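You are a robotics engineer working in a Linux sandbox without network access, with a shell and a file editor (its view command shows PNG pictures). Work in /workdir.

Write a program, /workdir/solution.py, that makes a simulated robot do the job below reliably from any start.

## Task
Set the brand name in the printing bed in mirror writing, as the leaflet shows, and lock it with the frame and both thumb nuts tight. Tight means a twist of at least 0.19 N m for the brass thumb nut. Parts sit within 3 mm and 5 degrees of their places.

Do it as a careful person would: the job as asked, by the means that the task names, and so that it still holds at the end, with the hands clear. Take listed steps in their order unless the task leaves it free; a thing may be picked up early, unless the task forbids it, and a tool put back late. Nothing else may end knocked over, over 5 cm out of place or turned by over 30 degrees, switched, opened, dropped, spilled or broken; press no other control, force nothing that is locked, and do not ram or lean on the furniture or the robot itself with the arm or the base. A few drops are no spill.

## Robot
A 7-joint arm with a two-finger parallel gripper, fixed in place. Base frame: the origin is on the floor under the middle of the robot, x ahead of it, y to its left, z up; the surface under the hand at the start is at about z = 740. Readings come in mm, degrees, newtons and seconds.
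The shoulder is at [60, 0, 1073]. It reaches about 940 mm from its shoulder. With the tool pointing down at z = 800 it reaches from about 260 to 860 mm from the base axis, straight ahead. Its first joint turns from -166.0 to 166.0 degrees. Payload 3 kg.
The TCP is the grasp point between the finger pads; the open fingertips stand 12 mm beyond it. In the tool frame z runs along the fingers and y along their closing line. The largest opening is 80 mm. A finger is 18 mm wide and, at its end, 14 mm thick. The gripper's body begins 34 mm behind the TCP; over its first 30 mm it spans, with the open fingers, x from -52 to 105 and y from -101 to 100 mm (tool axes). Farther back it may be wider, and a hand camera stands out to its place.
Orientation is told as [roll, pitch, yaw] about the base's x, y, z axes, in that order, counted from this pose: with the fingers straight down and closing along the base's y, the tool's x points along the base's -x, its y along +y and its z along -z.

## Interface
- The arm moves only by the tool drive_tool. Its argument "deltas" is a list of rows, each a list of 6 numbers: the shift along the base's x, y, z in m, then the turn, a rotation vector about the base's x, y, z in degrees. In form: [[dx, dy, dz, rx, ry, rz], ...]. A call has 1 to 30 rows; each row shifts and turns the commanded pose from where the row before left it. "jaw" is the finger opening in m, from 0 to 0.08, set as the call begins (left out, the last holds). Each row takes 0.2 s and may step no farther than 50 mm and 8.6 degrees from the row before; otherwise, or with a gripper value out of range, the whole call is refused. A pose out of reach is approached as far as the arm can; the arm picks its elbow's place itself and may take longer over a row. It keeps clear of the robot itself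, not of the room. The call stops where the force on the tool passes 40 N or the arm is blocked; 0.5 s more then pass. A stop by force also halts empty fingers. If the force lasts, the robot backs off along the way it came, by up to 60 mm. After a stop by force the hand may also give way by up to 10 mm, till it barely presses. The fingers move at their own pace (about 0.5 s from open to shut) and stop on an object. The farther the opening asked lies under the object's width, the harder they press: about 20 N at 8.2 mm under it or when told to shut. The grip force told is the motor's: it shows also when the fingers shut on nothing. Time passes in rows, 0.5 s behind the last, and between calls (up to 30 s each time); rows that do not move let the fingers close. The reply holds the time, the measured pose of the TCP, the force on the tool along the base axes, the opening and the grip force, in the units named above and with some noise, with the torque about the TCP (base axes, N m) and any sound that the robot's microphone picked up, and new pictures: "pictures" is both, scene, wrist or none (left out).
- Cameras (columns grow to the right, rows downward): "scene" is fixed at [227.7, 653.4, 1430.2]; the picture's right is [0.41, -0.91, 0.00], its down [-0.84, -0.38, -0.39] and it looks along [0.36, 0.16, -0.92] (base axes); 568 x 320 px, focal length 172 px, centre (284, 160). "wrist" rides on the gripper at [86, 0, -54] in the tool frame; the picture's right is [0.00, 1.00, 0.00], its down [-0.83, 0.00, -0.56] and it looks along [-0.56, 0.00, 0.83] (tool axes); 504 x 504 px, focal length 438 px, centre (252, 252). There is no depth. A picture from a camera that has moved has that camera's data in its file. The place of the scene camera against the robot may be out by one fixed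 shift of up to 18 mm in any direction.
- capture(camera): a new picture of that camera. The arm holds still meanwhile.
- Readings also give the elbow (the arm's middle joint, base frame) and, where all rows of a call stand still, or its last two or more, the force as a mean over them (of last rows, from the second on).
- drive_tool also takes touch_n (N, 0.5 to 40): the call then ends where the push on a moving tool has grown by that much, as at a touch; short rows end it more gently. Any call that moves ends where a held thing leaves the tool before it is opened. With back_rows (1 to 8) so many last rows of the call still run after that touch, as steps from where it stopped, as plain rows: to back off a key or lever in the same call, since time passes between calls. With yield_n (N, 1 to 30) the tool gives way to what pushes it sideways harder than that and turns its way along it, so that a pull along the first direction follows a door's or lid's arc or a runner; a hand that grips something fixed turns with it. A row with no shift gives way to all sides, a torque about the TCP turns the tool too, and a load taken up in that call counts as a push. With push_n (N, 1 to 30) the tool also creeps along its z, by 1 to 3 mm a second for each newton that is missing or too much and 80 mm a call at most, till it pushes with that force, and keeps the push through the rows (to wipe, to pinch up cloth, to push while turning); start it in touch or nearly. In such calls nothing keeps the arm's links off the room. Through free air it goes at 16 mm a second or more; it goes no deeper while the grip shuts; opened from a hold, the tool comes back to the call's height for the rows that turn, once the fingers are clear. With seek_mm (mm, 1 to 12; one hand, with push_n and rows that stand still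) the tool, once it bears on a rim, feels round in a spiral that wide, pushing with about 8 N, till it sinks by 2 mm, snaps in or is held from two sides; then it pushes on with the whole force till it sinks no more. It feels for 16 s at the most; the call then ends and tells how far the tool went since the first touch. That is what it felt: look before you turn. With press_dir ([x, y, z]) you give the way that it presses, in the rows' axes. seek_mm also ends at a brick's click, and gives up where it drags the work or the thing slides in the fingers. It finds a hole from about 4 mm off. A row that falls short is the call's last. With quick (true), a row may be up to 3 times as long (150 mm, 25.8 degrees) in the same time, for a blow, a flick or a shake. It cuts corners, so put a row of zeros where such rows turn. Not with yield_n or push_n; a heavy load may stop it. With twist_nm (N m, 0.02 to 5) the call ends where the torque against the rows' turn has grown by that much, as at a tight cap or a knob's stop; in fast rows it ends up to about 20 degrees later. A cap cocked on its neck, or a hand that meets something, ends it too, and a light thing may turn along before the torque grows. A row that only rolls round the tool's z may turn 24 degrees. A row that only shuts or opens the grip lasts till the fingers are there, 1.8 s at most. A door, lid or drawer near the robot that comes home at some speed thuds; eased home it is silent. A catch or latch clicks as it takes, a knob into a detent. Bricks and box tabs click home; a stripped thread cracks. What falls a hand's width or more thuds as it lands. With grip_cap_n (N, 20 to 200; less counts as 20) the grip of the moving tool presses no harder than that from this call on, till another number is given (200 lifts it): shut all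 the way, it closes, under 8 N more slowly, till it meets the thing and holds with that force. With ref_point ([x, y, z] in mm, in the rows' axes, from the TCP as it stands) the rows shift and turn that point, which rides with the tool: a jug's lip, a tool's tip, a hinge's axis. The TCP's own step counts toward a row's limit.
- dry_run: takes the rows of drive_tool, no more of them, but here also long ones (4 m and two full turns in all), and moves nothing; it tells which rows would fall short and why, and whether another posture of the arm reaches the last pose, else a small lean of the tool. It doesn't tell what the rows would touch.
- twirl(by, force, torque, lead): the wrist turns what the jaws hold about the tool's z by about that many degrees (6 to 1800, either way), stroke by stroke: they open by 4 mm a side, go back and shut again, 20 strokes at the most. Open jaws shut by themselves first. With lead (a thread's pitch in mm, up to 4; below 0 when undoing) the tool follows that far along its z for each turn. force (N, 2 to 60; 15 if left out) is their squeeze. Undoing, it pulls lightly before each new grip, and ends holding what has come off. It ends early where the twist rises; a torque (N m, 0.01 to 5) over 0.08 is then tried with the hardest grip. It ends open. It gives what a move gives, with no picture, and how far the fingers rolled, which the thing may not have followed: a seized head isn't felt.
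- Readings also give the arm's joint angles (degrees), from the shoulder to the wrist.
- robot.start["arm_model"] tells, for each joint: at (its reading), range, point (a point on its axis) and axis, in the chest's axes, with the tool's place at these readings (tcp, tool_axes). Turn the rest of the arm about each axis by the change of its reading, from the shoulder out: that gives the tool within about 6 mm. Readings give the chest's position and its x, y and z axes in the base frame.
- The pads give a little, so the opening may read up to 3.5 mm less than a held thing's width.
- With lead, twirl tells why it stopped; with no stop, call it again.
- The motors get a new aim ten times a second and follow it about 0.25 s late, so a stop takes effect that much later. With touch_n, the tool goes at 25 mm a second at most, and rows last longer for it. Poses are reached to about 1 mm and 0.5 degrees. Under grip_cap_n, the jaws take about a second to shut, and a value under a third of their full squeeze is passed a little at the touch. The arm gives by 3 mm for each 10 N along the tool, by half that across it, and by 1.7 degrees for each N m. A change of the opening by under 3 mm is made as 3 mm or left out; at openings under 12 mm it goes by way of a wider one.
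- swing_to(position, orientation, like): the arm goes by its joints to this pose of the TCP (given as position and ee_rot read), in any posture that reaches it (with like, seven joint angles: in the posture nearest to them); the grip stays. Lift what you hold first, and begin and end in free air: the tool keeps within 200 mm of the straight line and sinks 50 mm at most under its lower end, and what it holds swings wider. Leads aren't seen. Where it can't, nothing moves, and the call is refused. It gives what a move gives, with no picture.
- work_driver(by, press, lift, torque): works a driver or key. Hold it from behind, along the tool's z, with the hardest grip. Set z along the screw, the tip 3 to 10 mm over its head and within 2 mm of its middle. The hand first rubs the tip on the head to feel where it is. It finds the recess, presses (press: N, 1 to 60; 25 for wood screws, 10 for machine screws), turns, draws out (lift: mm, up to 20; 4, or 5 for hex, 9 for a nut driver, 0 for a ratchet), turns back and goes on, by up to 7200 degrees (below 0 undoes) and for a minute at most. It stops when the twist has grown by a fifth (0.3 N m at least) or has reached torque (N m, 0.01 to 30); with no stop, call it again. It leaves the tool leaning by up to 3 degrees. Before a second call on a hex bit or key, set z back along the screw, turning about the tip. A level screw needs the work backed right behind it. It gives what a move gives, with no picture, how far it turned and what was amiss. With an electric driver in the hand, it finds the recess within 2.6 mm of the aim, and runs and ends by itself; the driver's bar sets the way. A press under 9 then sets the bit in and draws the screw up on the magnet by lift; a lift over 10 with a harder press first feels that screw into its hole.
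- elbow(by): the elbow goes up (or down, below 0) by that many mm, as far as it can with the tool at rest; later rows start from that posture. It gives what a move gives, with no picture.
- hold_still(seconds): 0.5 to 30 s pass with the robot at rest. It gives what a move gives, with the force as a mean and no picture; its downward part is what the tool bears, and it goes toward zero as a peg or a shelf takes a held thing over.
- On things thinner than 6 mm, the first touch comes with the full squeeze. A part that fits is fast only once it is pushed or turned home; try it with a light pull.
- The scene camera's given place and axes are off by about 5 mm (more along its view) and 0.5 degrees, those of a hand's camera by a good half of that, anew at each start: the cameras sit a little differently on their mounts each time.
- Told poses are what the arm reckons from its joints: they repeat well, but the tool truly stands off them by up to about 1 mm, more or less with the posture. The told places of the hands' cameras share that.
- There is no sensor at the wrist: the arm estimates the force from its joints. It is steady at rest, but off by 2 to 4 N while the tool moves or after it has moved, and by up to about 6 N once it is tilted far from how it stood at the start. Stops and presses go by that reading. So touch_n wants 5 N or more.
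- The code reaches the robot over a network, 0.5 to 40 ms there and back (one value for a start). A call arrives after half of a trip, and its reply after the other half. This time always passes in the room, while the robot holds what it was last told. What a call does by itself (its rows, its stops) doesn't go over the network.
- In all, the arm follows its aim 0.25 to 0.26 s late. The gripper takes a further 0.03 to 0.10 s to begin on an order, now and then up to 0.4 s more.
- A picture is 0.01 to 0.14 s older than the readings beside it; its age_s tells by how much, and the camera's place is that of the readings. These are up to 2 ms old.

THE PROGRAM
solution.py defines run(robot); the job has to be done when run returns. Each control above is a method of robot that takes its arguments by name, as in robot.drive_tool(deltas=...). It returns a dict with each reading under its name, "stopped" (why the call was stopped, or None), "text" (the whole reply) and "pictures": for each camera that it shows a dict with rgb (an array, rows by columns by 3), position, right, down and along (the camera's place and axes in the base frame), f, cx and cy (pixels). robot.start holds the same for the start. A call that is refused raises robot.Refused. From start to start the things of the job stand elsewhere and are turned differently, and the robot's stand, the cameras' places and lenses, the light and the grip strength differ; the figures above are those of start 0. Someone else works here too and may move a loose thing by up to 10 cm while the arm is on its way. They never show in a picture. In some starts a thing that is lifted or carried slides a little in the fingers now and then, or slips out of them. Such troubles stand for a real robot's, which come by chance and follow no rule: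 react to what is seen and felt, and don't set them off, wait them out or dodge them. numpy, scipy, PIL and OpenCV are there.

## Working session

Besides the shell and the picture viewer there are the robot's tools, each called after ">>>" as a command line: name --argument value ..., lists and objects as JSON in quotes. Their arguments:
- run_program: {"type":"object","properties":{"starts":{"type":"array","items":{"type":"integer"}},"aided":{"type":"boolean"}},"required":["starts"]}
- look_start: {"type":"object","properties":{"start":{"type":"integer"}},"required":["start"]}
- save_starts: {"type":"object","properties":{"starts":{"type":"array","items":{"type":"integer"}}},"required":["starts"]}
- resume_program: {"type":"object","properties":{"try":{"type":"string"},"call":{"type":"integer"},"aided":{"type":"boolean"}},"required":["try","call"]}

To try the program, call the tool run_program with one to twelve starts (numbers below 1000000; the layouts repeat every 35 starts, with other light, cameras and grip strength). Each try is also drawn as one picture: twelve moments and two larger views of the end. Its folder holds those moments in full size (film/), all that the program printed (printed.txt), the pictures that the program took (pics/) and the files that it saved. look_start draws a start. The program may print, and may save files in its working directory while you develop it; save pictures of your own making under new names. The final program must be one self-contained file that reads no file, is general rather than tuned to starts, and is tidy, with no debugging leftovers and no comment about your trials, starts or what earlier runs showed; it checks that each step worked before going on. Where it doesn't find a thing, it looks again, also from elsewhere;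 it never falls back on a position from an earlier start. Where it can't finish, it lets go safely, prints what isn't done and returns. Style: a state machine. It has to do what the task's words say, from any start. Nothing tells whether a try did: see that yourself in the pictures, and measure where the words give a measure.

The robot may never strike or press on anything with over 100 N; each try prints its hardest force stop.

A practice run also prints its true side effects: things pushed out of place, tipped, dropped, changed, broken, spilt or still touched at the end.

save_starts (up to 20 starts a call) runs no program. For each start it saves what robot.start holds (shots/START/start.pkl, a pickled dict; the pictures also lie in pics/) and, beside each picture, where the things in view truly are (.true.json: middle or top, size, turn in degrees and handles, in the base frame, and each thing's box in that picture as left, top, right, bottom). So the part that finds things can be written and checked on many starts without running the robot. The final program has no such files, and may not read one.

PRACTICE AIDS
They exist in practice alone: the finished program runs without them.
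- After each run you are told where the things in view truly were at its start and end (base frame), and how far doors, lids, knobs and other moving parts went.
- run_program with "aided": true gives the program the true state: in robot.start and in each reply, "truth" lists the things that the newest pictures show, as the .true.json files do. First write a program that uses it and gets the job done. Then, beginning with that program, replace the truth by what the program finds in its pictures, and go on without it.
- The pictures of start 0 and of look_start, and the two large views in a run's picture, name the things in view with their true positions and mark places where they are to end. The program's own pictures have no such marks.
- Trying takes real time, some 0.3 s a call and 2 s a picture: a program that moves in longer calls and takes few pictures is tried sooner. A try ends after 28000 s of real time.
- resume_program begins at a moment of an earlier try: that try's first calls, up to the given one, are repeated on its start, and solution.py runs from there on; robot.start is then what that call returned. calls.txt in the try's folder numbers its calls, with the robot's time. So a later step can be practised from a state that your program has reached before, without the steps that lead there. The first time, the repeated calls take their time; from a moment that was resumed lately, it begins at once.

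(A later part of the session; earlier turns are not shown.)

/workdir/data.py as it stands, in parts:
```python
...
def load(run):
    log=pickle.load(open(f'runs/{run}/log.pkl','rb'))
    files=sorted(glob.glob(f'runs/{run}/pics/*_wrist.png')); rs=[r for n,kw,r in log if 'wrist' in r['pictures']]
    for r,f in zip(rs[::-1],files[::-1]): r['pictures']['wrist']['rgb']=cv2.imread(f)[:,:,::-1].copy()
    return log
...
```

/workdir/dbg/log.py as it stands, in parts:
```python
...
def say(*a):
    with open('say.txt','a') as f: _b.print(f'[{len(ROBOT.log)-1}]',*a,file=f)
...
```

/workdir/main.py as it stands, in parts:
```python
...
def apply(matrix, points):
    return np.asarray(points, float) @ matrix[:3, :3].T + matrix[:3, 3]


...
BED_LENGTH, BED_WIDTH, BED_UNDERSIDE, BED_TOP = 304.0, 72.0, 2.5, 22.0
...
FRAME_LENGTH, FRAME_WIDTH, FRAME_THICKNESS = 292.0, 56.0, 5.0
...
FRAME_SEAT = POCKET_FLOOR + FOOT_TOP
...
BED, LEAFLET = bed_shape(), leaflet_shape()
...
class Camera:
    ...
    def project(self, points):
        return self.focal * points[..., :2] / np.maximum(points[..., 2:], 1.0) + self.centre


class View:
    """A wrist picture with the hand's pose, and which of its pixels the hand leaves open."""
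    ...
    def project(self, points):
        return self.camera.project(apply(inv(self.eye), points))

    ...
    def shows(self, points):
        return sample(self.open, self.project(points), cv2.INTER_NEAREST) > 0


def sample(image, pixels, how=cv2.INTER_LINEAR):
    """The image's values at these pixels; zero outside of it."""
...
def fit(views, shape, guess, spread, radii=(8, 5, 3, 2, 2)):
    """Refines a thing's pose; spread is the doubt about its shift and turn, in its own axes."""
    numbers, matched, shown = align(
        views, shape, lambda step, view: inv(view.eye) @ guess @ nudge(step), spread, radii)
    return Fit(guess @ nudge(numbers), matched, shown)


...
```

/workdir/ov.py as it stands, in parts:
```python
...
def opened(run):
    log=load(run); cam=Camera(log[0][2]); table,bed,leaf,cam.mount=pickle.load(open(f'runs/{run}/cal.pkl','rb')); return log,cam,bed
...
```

```bash
cd /workdir && cat dbg/log.py && cat resume.py && cat lg.py && cat ov.py && cat pv.py && cat data.py && ls dbg runs | head -120
```

```text
import zlib as _zlib, pickle as _pickle, time as _time, traceback as _tb, builtins as _b, functools as _ft
_STATES={}
def say(*a):
    with open('say.txt','a') as f: _b.print(f'[{len(ROBOT.log)-1}]',*a,file=f)
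def _p(M):
    return '('+' '.join('%.1f'%v for v in M[:3,3])+' | '+' '.join('%.1f'%v for v in Rotation.from_matrix(M[:3,:3]).as_euler('xyz',degrees=True))+')'
class _Logged:
    def __init__(s,robot):
        s._r=robot; s.start=robot.start; s.Refused=robot.Refused; s.log=[('start',{},s._strip(robot.start))]
    def _strip(s,r):
        r=dict(r); r['pictures']={k:{**v,'rgb':None} for k,v in r.get('pictures',{}).items()}; return r
    def __getattr__(s,name):
        def call(**kw):
            r=getattr(s._r,name)(**kw); s.log.append((name,kw,s._strip(r)))
            if name not in ('drive_tool',): say('   ',name,r['position'],r['grip_width'],{k:v for k,v in r.items() if k in ('fingers rolled','stopped','heard')})
            elif r['stopped'] or r.get('heard'): say('    stop:',('touch' if 'as much as was asked' in (r['stopped'] or '') else (r['stopped'] or '')[:110]),r['position'],r['force'],r['grip_width'],r.get('heard') or '')
            return r
        return call
def _votes(sc):
    return None if sc.cells is None else (sc.cells[0,0,0].copy(),sc.votes.shape,_zlib.compress(np.int8(np.clip(np.round(sc.votes*2),-120,120)).tobytes(),3))
def _unvotes(sc,v):
    if v is None: return
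    steps=np.arange(0,1401.,5); g=np.meshgrid(steps,sc.LEVELS-4,steps); sc.cells=v[0]+np.stack([g[0],g[2],g[1]],-1)
    sc.votes=np.frombuffer(_zlib.decompress(v[2]),np.int8).reshape(v[1])/2.
def _wrap_state(n):
    f=getattr(Job,n)
    def g(self):
        global JOB; JOB=self
        _STATES[len(ROBOT.log)-1,n]=_pickle.dumps(({k:v for k,v in vars(self).items() if k not in ('robot','arm','scene','planner','camera','grasp')},self.grasp and tuple(self.grasp),{k:v for k,v in vars(self.scene).items() if k not in ('cells','votes')},self.camera.told_mount,self.camera.mount,{k:v for k,v in vars(self.arm).items() if k not in ('robot','reading')},_votes(self.scene),self.planner.tried))
        say(n.upper(),self.part or '', 't=%.0f'%self.arm.reading['t'])
        try: r=f(self)
        except Exception as e: say('  !!',type(e).__name__,e); raise
        if n in ('locate','search') and self.part in self.scene.loose: say('    at',_p(inv(self.scene.bed)@self.scene.loose[self.part]),*(('grasp',_p(self.grasp.hand),self.grasp[1:],'cost %.0f'%_COST[0]) if r is State.PICK and self.grasp else ()),_true(self))
        if n=='shift': say('    to',_p(inv(self.scene.bed)@self.scene.loose[self.part]),_true(self))
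        if n=='pick': say('    width',self.arm.opening,'force',self.arm.reading['grip_force'],self.arm.reading['force'])
        if n=='set' and self.part in self.scene.seated: pass
        if n=='calibrate': say('    table %.1f'%self.scene.table,'mount',_p(inv(self.camera.told_mount)@self.camera.mount),'leaflet',self.scene.leaflet is not None)
        if n=='survey': say('    loose',list(self.scene.loose))
        return r
    setattr(Job,n,g)
for _s in State:
    if _s.name not in ('DONE','CHOOSE'): _wrap_state(_s.name.lower())
_LAST=[]; _COST=[0]
def _true(job):
    name=job.part; key=f'letter {name.lower()} block' if name in BRAND else 'frame' if name=='frame' else 'nut'
    for _,_,r in ROBOT.log[::-1]:
        T=[t for t in r.get('truth',[]) if key in t['name']]
        if T: return 'TRUE '+' '.join(str((np.round(apply(inv(job.scene.bed),t['centre']),1).tolist(),round(wrap(t['yaw']-yaw_of(job.scene.bed))),t.get('tilt'))) for t in T)
    return ''
_pg=Job.plan_grasp
def _plan(self):
    _COST[0]=_pg(self); return _COST[0]
Job.plan_grasp=_plan
_sf=Silhouettes.find
def _find(self,*a):
    r=_sf(self,*a); say('    silhouette',len(self.views),None if r is None else 'like %.2f tilt %.0f'%(self.likeness(r),tilt_of(r))); return r
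Silhouettes.find=_find
_rh=Job.refit_held
def _refit_held(self,view):
    old=self.held; _rh(self,view); m=_fh(view,SHAPES[self.part],self.held,(.01,)*6); say('    held',_p(self.held),'change',_p(self.held@inv(old)),'m%.2f s%.2f'%m[1:])
Job.refit_held=_refit_held
_fh=fit_held
def fit_held(view,shape,guess,*a):
    r=_fh(view,shape,guess,*a); _LAST[:]=[r]; return r
_rb=Job.refit_bed
def _refit_bed(self,view):
    old=self.scene.bed; r=_rb(self,view); say('    bed change',_p(inv(old)@r),'m%.2f s%.2f'%_LF[0][1:]); return r
Job.refit_bed=_refit_bed
_ss=Job.seen_seated
def _seen(self,view,name):
    r=_ss(self,view,name); f=_LF[0]
    if (r is None)==(name in self.scene.seated) or r is not None and name==self.part: say('    seated',name,'NO' if r is None else 'ok',_p(inv(self.scene.bed@seats_of(name)[0])@f.pose),'m%.2f'%f.matched)
    return r
Job.seen_seated=_seen
_LF=[None]; _fit=fit
def fit(*a,**k):
    r=_LF[0]=_fit(*a,**k); return r
_tw0=Arm.twist
_TW=[]
def _twist(self,*a):
    r=_tw0(self,*a); _TW.append('%.2f'%r)
    if len(_TW)==12: say('    twist',*_TW,ROBOT.log[-2][2]['grip_force']); _TW.clear()
    return r
Arm.twist=_twist
_st0=Arm.stroke
def _stroke(self,**k):
    r=_st0(self,**k); L=[x[2] for x in ROBOT.log[-5:]]; say('    stroke',r,[x['grip_width'] for x in L],[x['moment'][2] for x in L],L[-1]['force'],L[-1]['position'],L[-1]['grip_force']); return r
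Arm.stroke=_stroke
_jg=Arm.jiggle
def _jig(self,*a):
    say('    jiggle'); return _jg(self,*a)
Arm.jiggle=_jig
_run=globals().get('run')
def run(robot):
    global ROBOT
    ROBOT=r=_Logged(robot); t=_time.time()
    try: (globals().get('experiment') or _run)(r)
    except Exception: say(_tb.format_exc()); raise
    finally:
        _pickle.dump(r.log,open('log.pkl','wb')); print('real',round(_time.time()-t),'cpu',round(_time.process_time()),'calls',len(r.log))
        _pickle.dump(_STATES,open('states.pkl','wb'))
        if 'JOB' in globals(): _pickle.dump((JOB.scene.table,JOB.scene.bed,JOB.scene.leaflet,JOB.camera.mount),open('cal.pkl','wb'))
# python3 resume.py RUN CALL [state] : builds solution.py that goes on from that state
import pickle,sys,base64,os,zlib
run,call=sys.argv[1],int(sys.argv[2]); S=pickle.load(open(f'runs/{run}/states.pkl','rb'))
keys=[k for k in S if k[0]==call and (len(sys.argv)<4 or k[1]==sys.argv[3])]; k=keys[0]; print(k)
import numpy as np
from PIL import Image
start=pickle.load(open(f'runs/{run}/log.pkl','rb'))[0][2]
open('dbg/_resume.py','w').write(f'''
def experiment(robot):
    import base64,zlib
    job_vars,grasp,scene_vars,told,mount,arm_vars,votes,tried=_pickle.loads(zlib.decompress(base64.b64decode({base64.b64encode(zlib.compress(S[k]))!r})))
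    now=robot.start; robot.start=_pickle.loads(base64.b64decode({base64.b64encode(pickle.dumps(start))!r}))
    job=Job(robot); robot.start=job.arm.reading=now
    vars(job).update(job_vars); job.grasp=grasp and Grasp(*grasp); vars(job.scene).update(scene_vars); vars(job.arm).update(arm_vars)
    _unvotes(job.scene,votes); job.planner.tried=tried
    job.camera.told_mount,job.camera.mount=told,mount
    globals().get('tweak',lambda j:0)(job)
    job.run(State.{(sys.argv[4] if len(sys.argv)>4 else k[1]).upper()})
''')
os.system('./build.sh _resume')
import pickle,sys,numpy as np
from main import *
run=sys.argv[1]; log=pickle.load(open(f'runs/{run}/log.pkl','rb'))
try: table,bed,leaf,mount=pickle.load(open(f'runs/{run}/cal.pkl','rb'))
except Exception: bed=np.eye(4)
def p(M): return '('+' '.join('%.1f'%v for v in M[:3,3])+' | '+' '.join('%.1f'%v for v in Rotation.from_matrix(M[:3,:3]).as_euler('xyz',degrees=True))+')'
for a in sys.argv[2:]:
    lo,hi=(map(int,a.split('-')) if '-' in a else (int(a),int(a)))
    for i in range(lo,hi+1):
        n,kw,r=log[i]; D=np.array(kw.get('deltas',[[0]*6])); s=D.sum(0)
        print(i,f"t{r['t']:.1f}",len(D),'d',(bed[:3,:3].T@s[:3]*1000).round(1),s[3:].round(1),{k:v for k,v in kw.items() if k!='deltas'},p(inv(bed)@hand_pose(r)),'F',(bed[:3,:3].T@r['force']).round(1),'M',(bed[:3,:3].T@r['moment']).round(2),'w',r['grip_width'],'STOP' if r['stopped'] else '',[round(x) for x in r['joint angles']] if len(sys.argv)<0 else '')
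        ex=[l for l in r['text'].split('\n') if ':' not in l[:45] or l.split(':')[0] not in r]
        if ex: print('     ',str(ex)[:400])
from data import *
import sys
def draw(view,items,scale=2,crop=None):
    im=cv2.resize(np.clip(view.rgb,0,255).astype(np.uint8),None,fx=scale,fy=scale,interpolation=cv2.INTER_CUBIC)
    for shape,P,c in items:
        _,px,_,_,_=projected_edges(view,shape,inv(view.eye)@P,view.whole)
        for u in px: cv2.circle(im,tuple(int(v) for v in (u+0.5)*scale),1,c,-1)
    if crop: im=im[crop[1]*scale:crop[3]*scale,crop[0]*scale:crop[2]*scale]
    return im[::-1,::-1].copy()
def grid(ims,n=4):
    ims=ims+[ims[0]*0]*(-len(ims)%n)
    cv2.imwrite('v/a.png',np.vstack([np.hstack(ims[i:i+n]) for i in range(0,len(ims),n)])[:,:,::-1])
def opened(run):
    log=load(run); cam=Camera(log[0][2]); table,bed,leaf,cam.mount=pickle.load(open(f'runs/{run}/cal.pkl','rb')); return log,cam,bed
def helds(run):
    out={}; part=None
    for l in open(f'runs/{run}/say.txt'):
        m=re.match(r'\[(\d+)\] [A-Z_]+ (.*) t=',l)
        if m: part=m[2]
        m=re.match(r'\[(\d+)\] +held \(([^)]*)\)',l)
        if m: v=[float(x) for x in m[2].replace('|','').split()]; out[int(m[1])]=(part,pose(*v[:3],*v[:2:-1]))
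    return out
if __name__=='__main__':
    run=sys.argv[1]; log,cam,bed=opened(run); H=helds(run); ims=[]
    for i in map(int,sys.argv[2:]):
        v=View(log[i][2],cam)
        ims.append(draw(v,[(SHAPES[H[i][0]],v.hand@H[i][1],(0,255,255))],2,(120,230,384,504)) if i in H and H[i][0]!='frame' else cv2.resize(draw(v,[(SHAPES[H[i][0]],v.hand@H[i][1],(0,255,255))] if i in H else [],2),(528,548),interpolation=cv2.INTER_AREA)); cv2.putText(ims[-1],str(i),(5,20),0,.7,(255,0,0),2)
    grid(ims,3)
# pv.py RUN:call[,call..] ... : plain wrist pictures
from ov import *
ims=[]
for a in sys.argv[1:]:
    run,calls=a.split(':'); log,cam,bed=opened(run)
    for i in map(int,calls.split(',')):
        im=log[i][2]['pictures']['wrist']['rgb'][::-1,::-1].copy(); cv2.putText(im,f'{run[-7:]}:{i}',(5,20),0,.7,(255,0,0),2); ims.append(im)
grid(ims,3)
from main import *
import pickle,glob,os,re
def load(run):
    log=pickle.load(open(f'runs/{run}/log.pkl','rb'))
    files=sorted(glob.glob(f'runs/{run}/pics/*_wrist.png')); rs=[r for n,kw,r in log if 'wrist' in r['pictures']]
    for r,f in zip(rs[::-1],files[::-1]): r['pictures']['wrist']['rgb']=cv2.imread(f)[:,:,::-1].copy()
    return log
def truths(log):
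    T=[]
    for n,kw,r in log:
        for t in r.get('truth',[]):
            if not any(u['name']==t['name'] and u['centre']==t['centre'] for u in T): T.append(t)
    return T
SURVEYS=sorted(os.path.basename(p) for p in glob.glob('runs/01[01]_start*'))
def survey(run):
    fn=f'v/{run}.pkl'
    log=load(run); cam=Camera(log[0][2])
    pics=[r for n,kw,r in log[1:] if 'wrist' in r['pictures']]
    V=[View(r,cam) for r in pics]
    if os.path.exists(fn): bed,leaf,cam.mount=pickle.load(open(fn,'rb'))
    else:
        bed=find_bed(V[-17],740.,BED); leaf=find_leaflet(V[-16],bed)
        touch=[r for n,kw,r in log if 'touch_n' in kw][0]; 
        bed=calibrate(V[-15:-12],bed,4).pose; bed[2,3]=touch['position'][2]-34
        bed=calibrate(V[-15:-10],bed,0).pose
        pickle.dump((bed,leaf,cam.mount),open(fn,'wb'))
    class R: start=log[0][2]
    return dict(views=V[-10:],all=V,bed=bed,leaflet=leaf,table=bed[2,3],truth=truths(log),arm=Arm(R),camera=cam)
def scene_of(d):
    sc=Scene(d['table']); sc.bed=d['bed']; sc.leaflet=d['leaflet']; best={}; nuts=[]
    for v in d['views']:
        for l,f in find_blocks(v,sc.table):
            if l not in best or f.matched>best[l].matched: best[l]=f
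        for f in find_nuts(v,sc.table):
            if all(apart(f.pose,n)>10 for n in nuts): nuts.append(f.pose)
    sc.loose={l:f.pose for l,f in best.items()}; sc.loose.update(zip(NUTS,nuts)); sc.loose['frame']=find_frame(d['views'],sc.table).pose
    sc.carve(d["views"]+d["all"][-15:-12])
    return sc
dbg:
_resume.py
collect.py
log.py
servo.py

runs:
002_start1
004_start4
005_start4
006_start4
007_start11
008_start8
009_start8
010_start0
010_start27
011_start18
011_start19
011_start21
011_start25
011_start26
011_start30
011_start32
011_start33
011_start34
011_start4
011_start6
011_start9
012_start21
013_start21
014_start11
015_start11
016_start11
017_start0
017_start19
017_start22
017_start27
017_start30
017_start32
017_start33
017_start34
017_start4
017_start6
017_start8
017_start9
018_start11
019_start11
020_start0
021_start0
022_start0
022_start19
022_start22
022_start27
022_start30
022_start32
022_start33
022_start34
022_start4
022_start6
022_start8
022_start9
```

```bash
cd /workdir && cat t_fr.py; cat t_st.py; cat t_sil.py | head -60; cat runs/022_start0/say.txt | head -150
```

```text
from data import *
from t_sil import pp
import time,sys
for run in [r for r in SURVEYS if len(sys.argv)<2 or r.split('start')[1] in sys.argv[1:]]:
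    d=survey(run); sc=scene_of(d); pl=Planner(d['arm'],sc); arm=d['arm']
    for n in BRAND: sc.seat(n)
    P=sc.loose['frame']; print(run,pp(inv(sc.bed)@P),'set cost',pl.best_grasp('frame',P,setting_grasps('frame'))[1])
    known=sc.known_points('frame')
    for g,c in list(setting_grasps('frame'))[::4]:
        h=P@g.hand
        print('   over',over_table(h,g.opening,sc.table),'%.1f %.1f'%(lowest(finger_boxes(g.opening),h)-sc.table,lowest(HAND_BOXES,h)-sc.table),'feas',pl.feasible(h),'%.0f %.0f'%(arm.spare_reach(h),arm.spare_roll(h)),'seat',pl.seat_for('frame',inv(g.hand)) is not None,'room %.1f %.1f'%(pl.room(h,known),pl.room(h,sc.clutter)),'fing %.1f %.1f'%(gap(finger_boxes(g.opening),h,known),gap(finger_boxes(g.opening),h,sc.clutter)))
import pickle,sys,re,numpy as np
for r in sys.argv[1:]:
    log=pickle.load(open(f'runs/{r}/log.pkl','rb')); out=[]; print('==',r)
    for l in open(f'runs/{r}/say.txt'):
        m=re.match(r'\[(\d+)\] +stroke (\w+)',l)
        if m:
            i=int(m[1]); w=[log[k][2]['grip_width'] for k in range(i-4,i+1)]; t=log[i][2]['moment'][2]-log[i+1][2]['moment'][2]
            out.append('%s%.1f/%.1f/%+.2f'%('*' if m[2]=='True' else '',np.ptp(w[2:]),np.ptp(w),t))
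        if 'INSPECT' in l and out: print('  ',log[i][2]['grip_force'],' '.join(out)); out=[]
from ov import *
import time
def scene_at(run,call):
    S=pickle.load(open(f'runs/{run}/states.pkl','rb')); k=max(k for k in S if k[0]<=call); jv,g,sv,_,_,_=pickle.loads(S[k]); sc=Scene(740); vars(sc).update(sv); return sc,jv
def sil(view,shape,P,size=75):
    im=cv2.resize(np.clip(view.rgb,0,255).astype(np.uint8),None,fx=3,fy=3,interpolation=cv2.INTER_CUBIC)
    f=lambda p:np.int32((view.project(apply(P,p))+.5)*3)
    for s in shape.solids: cv2.polylines(im,[cv2.convexHull(f(s))],True,(0,255,255),1)
    for g in shape.glyph[len(shape.glyph)//2:]: cv2.polylines(im,[f(g)],True,(0,0,255),1)
    c=f([0,0,12]); im=cv2.copyMakeBorder(im,*[2*size]*4,0); c=np.clip(c,0,1511); return im[c[1]:c[1]+4*size,c[0]:c[0]+4*size][::-1,::-1].copy()
def pp(M): return '('+' '.join('%.1f'%v for v in M[:3,3])+' | '+' '.join('%.1f'%v for v in Rotation.from_matrix(M[:3,:3]).as_euler('xyz',degrees=True))+')'
if __name__=='__main__':
  ims=[]
  for run,name,a in (('017_start19','R',77),('017_start27','A',53),('017_start32','M',44),('017_start34','C',141)):
    log,cam,bed=opened(run); sc,jv=scene_at(run,a)
    V=[View(log[i][2],cam) for i in range(a+1,a+5) if 'wrist' in log[i][2]['pictures']]
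    hint=sc.loose[name]; t=time.time()
    S=Silhouettes(V,SHAPES[name],sc.things(without=name),sc.table); P=S.find(hint[:3,3],150)
    tr=[t_ for i in range(a,a+5) for t_ in log[i][2].get('truth',[]) if t_['name']==f'letter {name.lower()} block'][-1]
    print(run,len(V),'%.1fs'%(time.time()-t),pp(P@S.middle),'tilt %.0f like %.2f'%(tilt_of(P),S.likeness(P)),tr['centre'],tr['yaw'],tr['tilt'],'hint',pp(hint),[np.round(x).tolist() for x in S.lumps(hint[:3,3],150)])
    ims+=[sil(v,SHAPES[name],P) for v in V]+[np.zeros((300,300,3),np.uint8)]*(4-len(V))
  grid(ims,4)
[0] FIND_BED  t=0
[2] FIND_LEAFLET  t=4
[3] CALIBRATE  t=7
[9]     stop: touch [435.6, 425.3, 774.7] [-1.0, 3.4, 0.1] 0.0 
[13]     table 740.7 mount (-0.9 3.2 2.4 | -0.1 -0.0 0.1) leaflet True
[13] SURVEY  t=31
[23]     loose ['A', 'T', 'L', 'C', 'O', 'M', 'I', 'R', 'first nut', 'second nut', 'frame']
[23] LOCATE M t=60
[24]     at (-307.3 19.9 -0.1 | 0.0 0.0 63.9) grasp (0.0 0.0 27.0 | 0.0 0.0 180.0) (36.0, 48.0, 0, True) cost 1 TRUE ([-307.1, 19.7, 15.3], 64, 0)
[24] PICK M t=69
[29]     held (1.1 -0.2 -27.3 | -0.1 0.1 180.0) change (0.1 -0.2 0.2 | 0.1 -0.3 -0.0) m0.49 s1.00
[29]     width 35.5 force 19.8 [-0.9, -0.2, 0.9]
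[29] SET M t=81
[30]     held (0.8 -0.1 -27.0 | -0.1 0.1 -179.9) change (-0.3 0.0 0.3 | 0.1 -0.0 0.2) m0.50 s1.00
[30]     bed change (-1.4 0.2 0.0 | 0.0 0.0 0.0) m0.77 s0.26
[40]     stop: touch [412.9, 448.4, 780.0] [-1.7, 2.5, 1.6] 35.5 
[43] INSPECT M t=100
[44]     seated M ok (0.1 0.6 -0.0 | 0.0 0.0 0.3) m0.82
[44] LOCATE A t=105
[45]     at (-80.4 -105.0 -0.1 | 0.0 0.0 38.9) grasp (0.0 0.0 27.0 | 0.0 0.0 180.0) (36.0, 48.0, 0, True) cost 1 TRUE ([-79.8, -105.7, 15.3], 39, 0)
[45] PICK A t=107
[50]     held (0.5 -0.1 -26.6 | 0.0 0.9 179.9) change (0.2 -0.1 0.1 | -0.0 -0.7 -0.1) m0.52 s1.00
[50]     width 35.5 force 20.1 [-2.0, 1.9, -1.4]
[50] SET A t=119
[51]     held (-0.0 0.0 -26.3 | -0.3 0.8 180.0) change (-0.4 -0.0 0.3 | 0.3 0.1 0.1) m0.57 s1.00
[51]     bed change (-0.3 0.1 0.0 | 0.0 0.0 0.1) m0.68 s0.30
[60]     stop: touch [392.5, 468.5, 779.3] [-1.9, 2.8, 1.8] 35.5 
[63] INSPECT A t=134
[64]     seated A ok (0.5 0.7 -0.0 | 0.0 0.0 -0.2) m0.86
[64] LOCATE R t=138
[65]     at (213.0 87.1 -0.1 | 0.0 0.0 69.5) grasp (-0.1 0.0 27.0 | 0.0 0.0 180.0) (36.0, 48.0, 0, True) cost 2 TRUE ([213.7, 86.4, 15.3], 70, 0)
[65] PICK R t=141
[70]     held (1.0 -0.1 -26.5 | -0.3 0.9 180.0) change (0.4 -0.2 0.5 | 0.3 -0.9 -0.0) m0.59 s1.00
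[70]     width 35.5 force 20.4 [-0.6, 3.2, -1.5]
[70] SET R t=155
[71]     held (0.8 0.0 -26.4 | -0.5 0.6 -180.0) change (-0.2 0.0 0.1 | 0.2 0.2 0.1) m0.60 s1.00
[71]     bed change (-0.1 0.5 0.0 | 0.0 0.0 0.1) m0.66 s0.38
[74]     stop: touch [375.4, 485.5, 779.6] [-1.1, 0.1, 2.0] 35.5 
[77] INSPECT R t=166
[78]     seated R ok (0.4 0.7 -0.0 | 0.0 0.0 -0.2) m0.95
[78] LOCATE L t=171
[79]     at (191.2 -74.7 -0.1 | 0.0 0.0 -115.7) grasp (-1.5 0.0 27.0 | 0.0 0.0 180.0) (36.0, 48.0, 0, True) cost 0 TRUE ([192.0, -75.4, 15.3], -116, 0)
[79] PICK L t=173
[84]     held (-1.3 -0.2 -26.6 | 0.0 0.8 -179.8) change (-0.0 -0.2 0.3 | -0.0 -0.8 0.2) m0.67 s1.00
[84]     width 35.5 force 19.7 [-1.4, 1.7, 1.9]
[84] SET L t=183
[85]     held (-1.3 -0.1 -26.6 | -0.1 0.9 -179.7) change (-0.0 0.0 -0.0 | 0.1 -0.1 0.2) m0.62 s1.00
[85]     bed change (0.1 0.3 0.1 | 0.0 0.0 0.1) m0.68 s0.42
[89]     stop: touch [358.6, 501.5, 780.1] [-2.6, 2.7, 1.4] 35.5 
[92] INSPECT L t=196
[93]     seated L ok (0.9 0.4 -0.0 | 0.0 0.0 -0.1) m1.00
[93] LOCATE I t=200
[94]     at (136.1 -133.3 -0.1 | 0.0 0.0 -152.7) grasp (-5.2 0.0 27.0 | 0.0 0.0 180.0) (36.0, 48.0, 0, True) cost 1 TRUE ([136.3, -133.9, 15.3], -152, 0)
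[94] PICK I t=203
[99]     held (-5.4 -0.2 -26.0 | 0.1 0.3 -179.9) change (-0.3 -0.2 0.5 | -0.1 -0.2 0.1) m0.75 s1.00
[99]     width 35.5 force 19.9 [-1.0, 3.3, 0.5]
[99] SET I t=214
[100]     held (-5.3 -0.2 -25.9 | 0.0 0.5 -179.8) change (-0.1 0.0 0.1 | 0.1 -0.3 0.1) m0.70 s1.00
[100]     bed change (-0.1 0.1 0.1 | 0.0 0.0 -0.1) m0.66 s0.49
[105]     stop: touch [343.9, 515.8, 779.1] [-1.2, 2.5, 0.7] 35.5 
[108] INSPECT I t=229
[109]     seated I ok (0.3 0.2 -0.0 | 0.0 0.0 -0.0) m0.96
[109] LOCATE C t=233
[110]     at (-274.3 -87.6 -0.1 | 0.0 0.0 -86.9) grasp (-0.6 0.0 27.0 | 0.0 0.0 180.0) (36.0, 48.0, 0, True) cost 0 TRUE ([-272.8, -88.2, 15.3], -87, 0)
[110] PICK C t=236
[115]     held (-0.3 -0.1 -26.0 | -0.1 0.7 -179.9) change (-0.3 -0.2 0.5 | 0.1 -0.8 0.1) m0.67 s1.00
[115]     width 35.5 force 20.2 [-2.6, 3.4, 0.9]
[115] SET C t=246
[116]     held (-0.6 -0.1 -25.7 | -0.2 0.9 -179.7) change (-0.3 0.0 0.2 | 0.1 -0.2 0.2) m0.61 s1.00
[116]     bed change (-0.3 -0.2 0.0 | 0.0 0.0 -0.1) m0.55 s0.44
[125]     stop: touch [334.2, 525.6, 779.1] [0.5, 0.9, 1.6] 35.5 
[128] INSPECT C t=262
[129]     seated C ok (-0.2 0.1 -0.0 | 0.0 0.0 0.1) m0.99
[129] LOCATE O t=266
[130]     at (54.3 -104.9 -0.2 | 0.0 0.0 57.1) grasp (0.0 0.0 27.0 | 0.0 0.0 -0.0) (36.0, 48.0, 0, True) cost 0 TRUE ([55.0, -106.0, 15.3], 58, 0)
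[130] PICK O t=269
[135]     held (-0.5 -0.1 -25.7 | 0.1 -1.0 0.2) change (-0.3 -0.2 0.3 | 0.1 -0.9 0.2) m0.69 s1.00
[135]     width 35.5 force 19.9 [-3.1, 3.4, 0.1]
[135] SET O t=279
[136]     held (-0.5 -0.1 -25.8 | 0.1 -0.9 0.4) change (-0.0 -0.0 -0.1 | 0.0 0.1 0.2) m0.60 s1.00
[136]     bed change (-0.2 0.4 0.0 | 0.0 0.0 -0.2) m0.60 s0.39
[139]     stop: touch [318.4, 541.6, 779.0] [-2.3, -0.5, 1.2] 35.5 
[142] INSPECT O t=292
[143]     seated O ok (0.5 0.3 -0.0 | 0.0 0.0 0.1) m0.99
[143] LOCATE T t=296
[147]     at (-378.0 22.2 -0.1 | 0.0 0.0 -60.1) grasp (1.4 6.4 25.7 | 0.0 -22.5 -102.0) (21.0, 42.0, 0, False) cost 33 TRUE ([-378.1, 21.4, 15.2], -61, 0)
[147] PICK T t=319
[152]     width 20.6 force 20.0 [-1.8, 3.5, 0.1]
[152] SHIFT T t=333
[154]     stop: touch [138.6, 757.2, 765.7] [-2.1, 1.6, 1.7] 20.6 
[157]     to (-340.0 20.0 -0.1 | 0.0 0.0 -40.0) TRUE ([-339.9, 21.5, 15.2], -40, 0)
[157] INSPECT T t=344
[158] LOCATE T t=349
[159]     at (-340.0 21.9 -0.1 | 0.0 0.0 -39.9) grasp (-1.0 0.0 27.0 | 0.0 0.0 180.0) (36.0, 48.0, 0, True) cost 0 TRUE ([-339.8, 21.2, 15.2], -40, 0)
[159] PICK T t=353
[164]     held (-0.4 0.0 -26.0 | -0.4 1.2 -179.5) change (0.1 -0.2 0.6 | 0.4 -1.1 0.5) m0.65 s1.00
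[164]     width 35.5 force 20.2 [-2.7, 3.6, 0.5]
[164] SET T t=362
[165]     held (-0.6 -0.0 -25.8 | -0.5 1.3 -179.3) change (-0.3 -0.0 0.2 | 0.1 -0.1 0.3) m0.64 s1.00
[165]     bed change (0.3 -0.2 0.0 | 0.0 0.0 -0.1) m0.61 s0.37
[175]     stop: touch [301.9, 558.0, 779.4] [-3.0, 1.1, 1.9] 35.5 
[178] INSPECT T t=379
[179]     seated T ok (0.4 -0.5 -0.0 | 0.0 0.0 0.3) m0.73
[179] LOCATE frame t=383
[180]     at (-268.6 121.8 0.8 | 0.5 -0.1 178.0) grasp (-28.0 0.0 13.0 | 0.0 0.0 0.0) (56.0, 68.0, 4, True) cost 7 TRUE ([-268.3, 121.6, 1.2], -2, 0) ([0.4, 114.4, 6.2], 0, 0)
[180] PICK frame t=386
[183]     stop: touch [275.0, 756.5, 752.7] [-1.2, 0.9, 1.0] 67.6 
[185]     held (28.3 -0.3 -11.8 | 0.1 0.1 -0.2) change (-0.1 -0.3 0.4 | 0.1 0.1 -0.2) m0.73 s0.52
[185]     width 55.4 force 20.4 [-1.6, 2.6, -2.4]
[185] SET frame t=397
[186]     held (28.6 -0.2 -12.2 | -0.3 0.4 -0.0) change (0.4 0.2 -0.2 | -0.3 0.3 0.1) m0.90 s0.52
[196]     stop: touch [379.5, 481.8, 775.0] [-0.7, 2.9, 0.8] 55.4 
[199] INSPECT frame t=413
[200]     seated frame ok (-0.7 0.3 0.0 | 0.0 0.0 0.1) m0.88
[200] LOCATE first nut t=417
[201]     at (-206.2 18.9 -0.1 | 0.0 0.0 45.1) grasp (0.0 0.0 14.0 | 0.0 0.0 80.0) (25.0, 37.0, 0, True) cost 0 TRUE ([-205.7, 18.4, 6.2], 65, 0) ([252.5, 33.2, 6.2], -96, 0)
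[201] PICK first nut t=420
[206]     held (0.5 -0.1 -13.0 | 0.1 0.2 -90.0) change (0.8 -0.2 0.1 | 0.2 -0.4 -0.0) m0.81 s1.00
[206]     width 24.6 force 19.7 [-2.1, 1.5, -0.1]
[206] SET first nut t=430
[207]     held (0.7 -0.2 -13.0 | 0.4 0.2 -90.0) change (0.2 -0.0 -0.1 | -0.1 -0.3 -0.0) m0.84 s1.00
[207]     bed change (-0.3 0.3 0.0 | 0.0 0.0 0.0) m0.84 s0.25
[211]     stop: touch [451.5, 409.9, 786.5] [-1.5, 1.4, 0.9] 24.6 
[211] TIGHTEN first nut t=439
[216]     stroke False [24.6, 24.6, 24.6, 24.6, 24.6] [0.1, 0.11, -0.03, 0.0, 0.12] [-0.9, 4.9, 0.0] [451.6, 409.4, 786.2] 20.2
[224]     stroke False [24.1, 24.1, 24.1, 24.1, 24.1] [-0.03, -0.03, -0.03, 0.12, 0.19] [1.1, 5.7, -0.9] [451.6, 409.5, 783.6] 19.5
[232]     stroke False [23.9, 23.9, 23.9, 23.9, 23.9] [0.07, 0.1, -0.07, -0.1, -0.11] [1.6, 3.3, 0.5] [451.6, 409.5, 783.5] 19.8
[240]     stroke False [23.9, 23.9, 23.9, 23.9, 23.9] [-0.04, -0.07, 0.08, -0.02, 0.02] [-2.7, -0.5, -0.6] [451.3, 409.5, 783.4] 20.0
[248]     stroke False [23.9, 23.9, 23.9, 23.9, 23.9] [-0.03, -0.02, 0.03, 0.03, -0.13] [-1.1, 1.3, 0.0] [450.9, 409.5, 783.9] 20.0
[256]     stroke False [23.7, 23.7, 23.7, 23.7, 23.7] [-0.01, -0.03, -0.09, -0.08, -0.04] [-1.6, 2.1, -0.6] [450.8, 409.4, 784.1] 20.2
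[264]     stroke False [23.9, 23.9, 23.9, 23.9, 23.9] [-0.02, -0.02, -0.04, 0.09, 0.04] [-1.9, 1.4, 1.8] [450.7, 409.6, 783.1] 20.1
[272]     stroke False [23.9, 23.9, 23.7, 23.7, 23.7] [-0.24, -0.23, -0.09, 0.25, -0.05] [-3.9, -0.1, -1.6] [449.9, 409.3, 783.1] 20.3
[280]     stroke False [23.9, 23.9, 23.7, 23.7, 23.7] [-0.1, -0.1, 0.12, 0.01, 0.14] [-5.2, -0.3, -0.9] [450.1, 409.7, 783.3] 20.4
[288]     stroke True [23.7, 23.7, 23.9, 24.1, 24.6] [-0.12, -0.11, -0.05, 0.1, 0.12] [1.0, 1.4, -0.8] [451.3, 409.7, 783.5] 19.9
[296]     stroke False [24.4, 24.4, 24.1, 24.1, 24.4] [0.01, 0.06, -0.02, 0.32, -0.05] [-1.6, 3.9, 0.1] [450.9, 409.2, 783.6] 20.3
[304]     stroke True [24.4, 24.4, 23.9, 23.9, 24.4] [0.05, 0.04, -0.06, 0.1, 0.07] [-1.0, -1.4, -0.8] [451.8, 408.6, 783.7] 20.3
[312]     stroke True [24.4, 24.4, 24.1, 23.9, 24.4] [-0.14, -0.07, -0.22, 0.08, 0.13] [0.3, -4.6, -1.9] [451.7, 408.1, 783.9] 20.1
[351]     twist 0.11 0.04 0.12 0.07 0.01 0.15 0.04 0.03 0.07 0.10 0.18 0.16 20.5
[356]     stroke True [24.1, 24.1, 24.1, 23.9, 24.6] [-0.05, 0.14, -0.06, 0.29, 0.1] [0.6, -2.3, -1.2] [452.2, 407.7, 783.2] 20.0
[395]     twist 0.24 -0.06 0.19 0.05 0.19 0.20 0.07 0.08 0.04 0.17 0.25 0.05 19.8
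[398] INSPECT first nut t=648
[399]     seated first nut ok (-0.0 -0.1 0.5 | 0.0 0.0 0.0) m0.85
[399] LOCATE second nut t=654
[400]     at (252.4 38.4 -0.1 | 0.0 0.0 45.8) grasp (0.0 0.0 14.0 | 0.0 0.0 20.0) (25.0, 37.0, 0, True) cost 0 TRUE ([130.4, -0.0, 33.2], 45, 0) ([252.3, 37.6, 6.2], -95, 0)
[400] PICK second nut t=657
[405]     held (0.3 -0.1 -13.2 | 0.1 -0.6 -0.0) change (0.6 -0.1 0.1 | 0.1 -0.5 -0.0) m0.90 s1.00
[405]     width 24.1 force 19.8 [-3.8, 2.7, -1.6]
[405] SET second nut t=666
[406]     held (0.9 -0.1 -13.6 | 0.1 -0.6 0.0) change (0.6 -0.0 -0.4 | 0.0 0.0 0.0) m0.82 s1.00
[406]     bed change (0.7 0.3 0.0 | 0.0 0.0 -0.0) m1.00 s0.20
```

```bash
cd /workdir && cat > t_tilt.py <<'EOF'
import json,glob,numpy as np
for s in range(35):
    T={}
    for f in glob.glob(f'shots/{s}/pics/*.true.json'):
        d=json.load(open(f)); d=d if isinstance(d,list) else d.get('things',d)
        for t in d: T[t['name']]=t
    fr=[t for n,t in T.items() if 'frame' in n]
    print(s,[(t['name'][:14],t['centre'],t['yaw'],t.get('tilt'),t.get('size')) for t in fr])
EOF
python3 t_tilt.py 2>&1 | head -40; grep -h "LOCATE frame" -A1 runs/022_*/say.txt | grep " at " | cut -c1-60,100-250
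```

```text
0 [('locking frame', [255.0, 777.0, 742.0], -47.0, 0, [292.0, 56.0, 5.0]), ('frame rest', [440.0, 582.0, 747.0], -45.0, 0, [234.0, 72.0, 14.0])]
1 [('locking frame', [441.0, 622.0, 756.0], -45.0, 0, [292.0, 56.0, 5.0])]
2 [('locking frame', [451.0, 616.0, 756.0], -34.0, 0, [292.0, 56.0, 5.0])]
3 [('locking frame', [339.0, 701.0, 754.0], 137.0, 3, [292.0, 56.0, 5.0])]
4 [('locking frame', [447.0, 592.0, 756.0], 134.0, 29, [292.0, 56.0, 5.0]), ('frame rest', [410.0, 577.0, 747.0], -46.0, 0, [234.0, 72.0, 14.0])]
5 [('locking frame', [497.0, 610.0, 756.0], -30.0, 0, [292.0, 56.0, 5.0])]
6 [('locking frame', [717.0, 400.0, 751.0], -97.0, 17, [292.0, 56.0, 5.0])]
7 [('locking frame', [613.0, -71.0, 756.0], -93.0, 5, [292.0, 56.0, 5.0]), ('frame rest', [610.0, 53.0, 747.0], -92.0, 0, [234.0, 72.0, 14.0])]
8 [('locking frame', [485.0, 583.0, 756.0], -42.0, 0, [292.0, 56.0, 5.0])]
9 [('locking frame', [433.0, 693.0, 751.0], -175.0, 17, [292.0, 56.0, 5.0]), ('frame rest', [300.0, 673.0, 747.0], 0.0, 0, [234.0, 72.0, 14.0])]
10 [('locking frame', [470.0, 533.0, 756.0], -45.0, 0, [292.0, 56.0, 5.0])]
11 [('locking frame', [456.0, 553.0, 756.0], -39.0, 0, [292.0, 56.0, 5.0]), ('frame rest', [456.0, 553.0, 747.0], -39.0, 0, [234.0, 72.0, 14.0])]
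12 [('locking frame', [440.0, 558.0, 754.0], -47.0, 3, [292.0, 56.0, 5.0]), ('frame rest', [470.0, 504.0, 747.0], -53.0, 0, [234.0, 72.0, 14.0])]
13 [('locking frame', [436.0, 615.0, 754.0], 149.0, 3, [292.0, 56.0, 5.0]), ('frame rest', [479.0, 572.0, 747.0], -46.0, 0, [234.0, 72.0, 14.0])]
14 [('locking frame', [468.0, 535.0, 756.0], -38.0, 3, [292.0, 56.0, 5.0])]
15 [('locking frame', [471.0, 639.0, 756.0], -57.0, 0, [292.0, 56.0, 5.0])]
16 [('locking frame', [397.0, 550.0, 756.0], -36.0, 0, [292.0, 56.0, 5.0])]
17 [('locking frame', [377.0, 607.0, 756.0], 130.0, 0, [292.0, 56.0, 5.0])]
18 [('locking frame', [629.0, 528.0, 756.0], -43.0, 5, [292.0, 56.0, 5.0]), ('frame rest', [538.0, 614.0, 747.0], -44.0, 0, [234.0, 72.0, 14.0])]
19 [('locking frame', [825.0, 227.0, 751.0], 94.0, 17, [292.0, 56.0, 5.0])]
20 [('locking frame', [338.0, 516.0, 756.0], -46.0, 0, [292.0, 56.0, 5.0]), ('frame rest', [338.0, 516.0, 747.0], -46.0, 0, [234.0, 72.0, 14.0])]
21 [('locking frame', [448.0, 634.0, 756.0], -50.0, 0, [292.0, 56.0, 5.0]), ('frame rest', [448.0, 634.0, 747.0], -50.0, 0, [234.0, 72.0, 14.0])]
22 [('locking frame', [466.0, 626.0, 756.0], -40.0, 0, [292.0, 56.0, 5.0])]
23 [('locking frame', [613.0, 263.0, 756.0], -95.0, 0, [292.0, 56.0, 5.0]), ('frame rest', [613.0, 263.0, 747.0], -95.0, 0, [234.0, 72.0, 14.0])]
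24 [('locking frame', [736.0, 158.0, 756.0], -99.0, 0, [292.0, 56.0, 5.0])]
25 [('locking frame', [500.0, 364.0, 752.0], 130.0, 4, [292.0, 56.0, 5.0])]
26 [('locking frame', [215.0, 804.0, 752.0], 128.0, 4, [292.0, 56.0, 5.0])]
27 [('locking frame', [841.0, 346.0, 755.0], 100.0, 5, [292.0, 56.0, 5.0])]
28 [('locking frame', [501.0, 553.0, 756.0], 151.0, 0, [292.0, 56.0, 5.0]), ('frame rest', [481.0, 530.0, 747.0], -36.0, 0, [234.0, 72.0, 14.0])]
29 [('locking frame', [416.0, 552.0, 756.0], -43.0, 0, [292.0, 56.0, 5.0])]
30 [('locking frame', [500.0, 482.0, 751.0], -46.0, 17, [292.0, 56.0, 5.0]), ('frame rest', [405.0, 618.0, 747.0], -45.0, 0, [234.0, 72.0, 14.0])]
31 [('locking frame', [484.0, 651.0, 756.0], 131.0, 0, [292.0, 56.0, 5.0])]
32 [('locking frame', [461.0, 693.0, 756.0], -46.0, 0, [292.0, 56.0, 5.0]), ('frame rest', [453.0, 655.0, 747.0], -41.0, 0, [234.0, 72.0, 14.0])]
33 [('locking frame', [411.0, 678.0, 751.0], 135.0, 17, [292.0, 56.0, 5.0]), ('frame rest', [440.0, 582.0, 747.0], -45.0, 0, [234.0, 72.0, 14.0])]
34 [('locking frame', [347.0, 505.0, 756.0], 141.0, 0, [292.0, 56.0, 5.0]), ('frame rest', [357.0, 519.0, 747.0], -43.0, 0, [234.0, 72.0, 14.0])]
[180]     at (-268.6 121.8 0.8 | 0.5 -0.1 178.0) grasp (-28.4, True) cost 7 TRUE ([-268.3, 121.6, 1.2], -2, 0) ([0.4, 114.4, 6.2], 0, 0)
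[208]     at (-141.4 -121.2 -0.3 | -2.0 0.1 0.5) grasp (-119, 7, False) cost 21 TRUE ([-141.2, -121.5, 1.9], -180, 0) ([-8.4, 113.6, 6.9], -3, 0)
[220]     at (-140.0 -120.3 -0.6 | -2.0 0.1 0.0) grasp (119. 7, False) cost 21 TRUE ([-140.0, -120.5, 1.9], -180, 0) ([-8.1, 113.5, 6.9], -3, 0)
[234]     at (-134.4 -120.8 -0.5 | -2.1 0.0 -0.4) grasp (119, 7, False) cost 21 TRUE ([-134.3, -120.3, 1.9], 180, 0) ([-8.3, 113.7, 6.9], -3, 0)
[246]     at (-140.0 -140.1 -0.4 | -1.9 0.1 0.5) grasp (-119, 7, False) cost 21 TRUE ([-140.1, -140.3, 1.9], -180, 0) ([-8.4, 113.8, 6.9], -3, 0)
[258]     at (-141.5 -138.8 -0.4 | -1.9 0.1 -0.0) grasp (119, 7, False) cost 21 TRUE ([-141.4, -139.3, 1.9], -180, 0) ([-8.5, 113.7, 6.9], -3, 0)
[270]     at (-159.7 -139.4 -0.5 | -1.9 0.1 -0.0) grasp (-118, 7, False) cost 21 TRUE ([-159.2, -139.1, 1.9], -180, 0) ([-8.3, 114.0, 6.9], -3, 0)
[282]     at (-160.2 -140.5 -0.5 | -1.9 0.1 0.2) grasp (119. 7, False) cost 21 TRUE ([-160.2, -140.6, 1.9], -180, 0) ([-8.5, 113.6, 6.9], -3, 0)
[294]     at (-161.0 -119.9 -0.5 | -2.0 0.1 0.2) grasp (-119, 7, False) cost 21 TRUE ([-160.3, -120.3, 1.9], -180, 0) ([-8.4, 113.8, 6.9], -3, 0)
[306]     at (-161.3 -119.2 -0.5 | -2.0 0.1 0.2) grasp (119. 7, False) cost 21 TRUE ([-161.4, -118.9, 1.9], 180, 0) ([-8.4, 114.1, 6.9], -3, 0)
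[318]     at (-180.0 -120.8 -0.7 | -2.0 0.1 0.2) grasp (119. 7, False) cost 21 TRUE ([-180.2, -120.4, 1.9], -180, 0) ([-8.5, 113.8, 6.9], -3, 0)
[330]     at (-180.0 -140.4 -0.6 | -1.9 0.1 0.1) grasp (119. 7, False) cost 21 TRUE ([-179.2, -140.4, 1.9], 180, 0) ([-8.2, 113.6, 6.9], -3, 0)
[342]     at (-199.2 -138.9 -0.5 | -2.0 0.1 0.1) grasp (119. 7, False) cost 21 TRUE ([-198.6, -139.2, 1.9], -180, 0) ([-7.9, 114.0, 6.9], -3, 0)
[354]     at (-201.2 -119.5 -0.6 | -1.9 0.1 0.1) grasp (119. 7, False) cost 21 TRUE ([-201.4, -119.1, 1.9], 180, 0) ([-8.4, 113.9, 6.9], -3, 0)
[366]     at (-219.6 -119.6 -0.6 | -2.0 0.0 0.3) grasp (119. 7, False) cost 21 TRUE ([-220.0, -120.1, 1.9], -180, 0) ([-8.1, 113.9, 6.9], -3, 0)
[255]     at (-238.6 1.5 -1.3 | -0.5 -0.3 119.7) grasp (16.0, 4, True) cost 2 TRUE ([-238.4, 0.7, 1.9], -60, 0) ([-43.7, 125.4, 6.9], 5, 0)
[201]     at (58.9 -138.6 0.2 | 1.8 -0.1 -159.9) grasp (16.0, 4, True) cost 1 TRUE ([59.7, -138.3, 1.9], -160, 0) ([-9.9, 87.9, 6.9], -1, 0)
[197]     at (-239.1 -37.4 -0.0 | 0.2 0.2 139.5) grasp (16.0, 4, True) cost 2 TRUE ([-239.9, -37.8, 2.1], -40, 0) ([-42.4, 111.5, 7.1], -10, 0)
```

```bash
cd /workdir && cp -r src src_v3 && cat > t_br.py <<'EOF'
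from ov import *
import re
plates=np.array([(s*x,y,FRAME_SEAT+FRAME_THICKNESS) for s in(-1,1) for x in range(98,143,4) for y in (-22,-18,-14,14,18,22)],float)
rails=np.array([(x,s*32.5,BED_TOP) for s in(-1,1) for x in range(-140,141,4) if abs(x)>45],float)
for run in sorted(os.path.basename(p) for p in glob.glob('runs/022_*')):
    log,cam,bed=opened(run); out=[]
    for l in open(f'runs/{run}/say.txt'):
        m=re.match(r'\[(\d+)\] INSPECT (.*) t=',l)
        if m and m[2] in ('M','O','T','frame','first nut'):
            i=int(m[1])+1; v=View(log[i][2],cam)
            b=fit([v],BED,bed,(2,2,.1,0,0,1)).pose
            g=lambda P:[np.median(sample(v.rgb.mean(-1),v.project(apply(b,Q)))[v.shows(apply(b,Q))]) for Q in (P[P[:,0]<0],P[P[:,0]>0])]
            a,r=g(plates),g(rails)
            out.append('%s %d,%d/%d,%d'%(m[2][:5],*a,*r))
    print(run,' | '.join(out[:9]))
EOF
python3 t_br.py
```

```text
022_start0 M 105,73/106,75 | O 111,78/111,79 | T 103,72/102,72 | T 102,72/100,73 | frame 241,133/105,76 | first 253,138/111,79
022_start19 M 126,90/125,93 | M 125,86/122,90 | O 128,88/123,89 | T 123,86/117,87 | first 121,78/115,83
022_start22 M 117,81/116,85 | O 152,85/130,60 | T 137,145/135,145 | T 147,79/126,61 | frame 154,118/83,63 | first 162,125/128,118 | first 250,152/107,79 | first 227,135/97,76Traceback (most recent call last):
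  File "/workdir/t_br.py", line 10, in <module>
    i=int(m[1])+1; v=View(log[i][2],cam)
                     ~~~~^^^^^^^^^^^^^^^
  File "/workdir/main.py", line 337, in __init__
    self.rgb = cv2.GaussianBlur(reading["pictures"]["wrist"]["rgb"].astype(np.float32),
                                ~~~~~~~~~~~~~~~~~~~^^^^^^^^^
KeyError: 'wrist'
```

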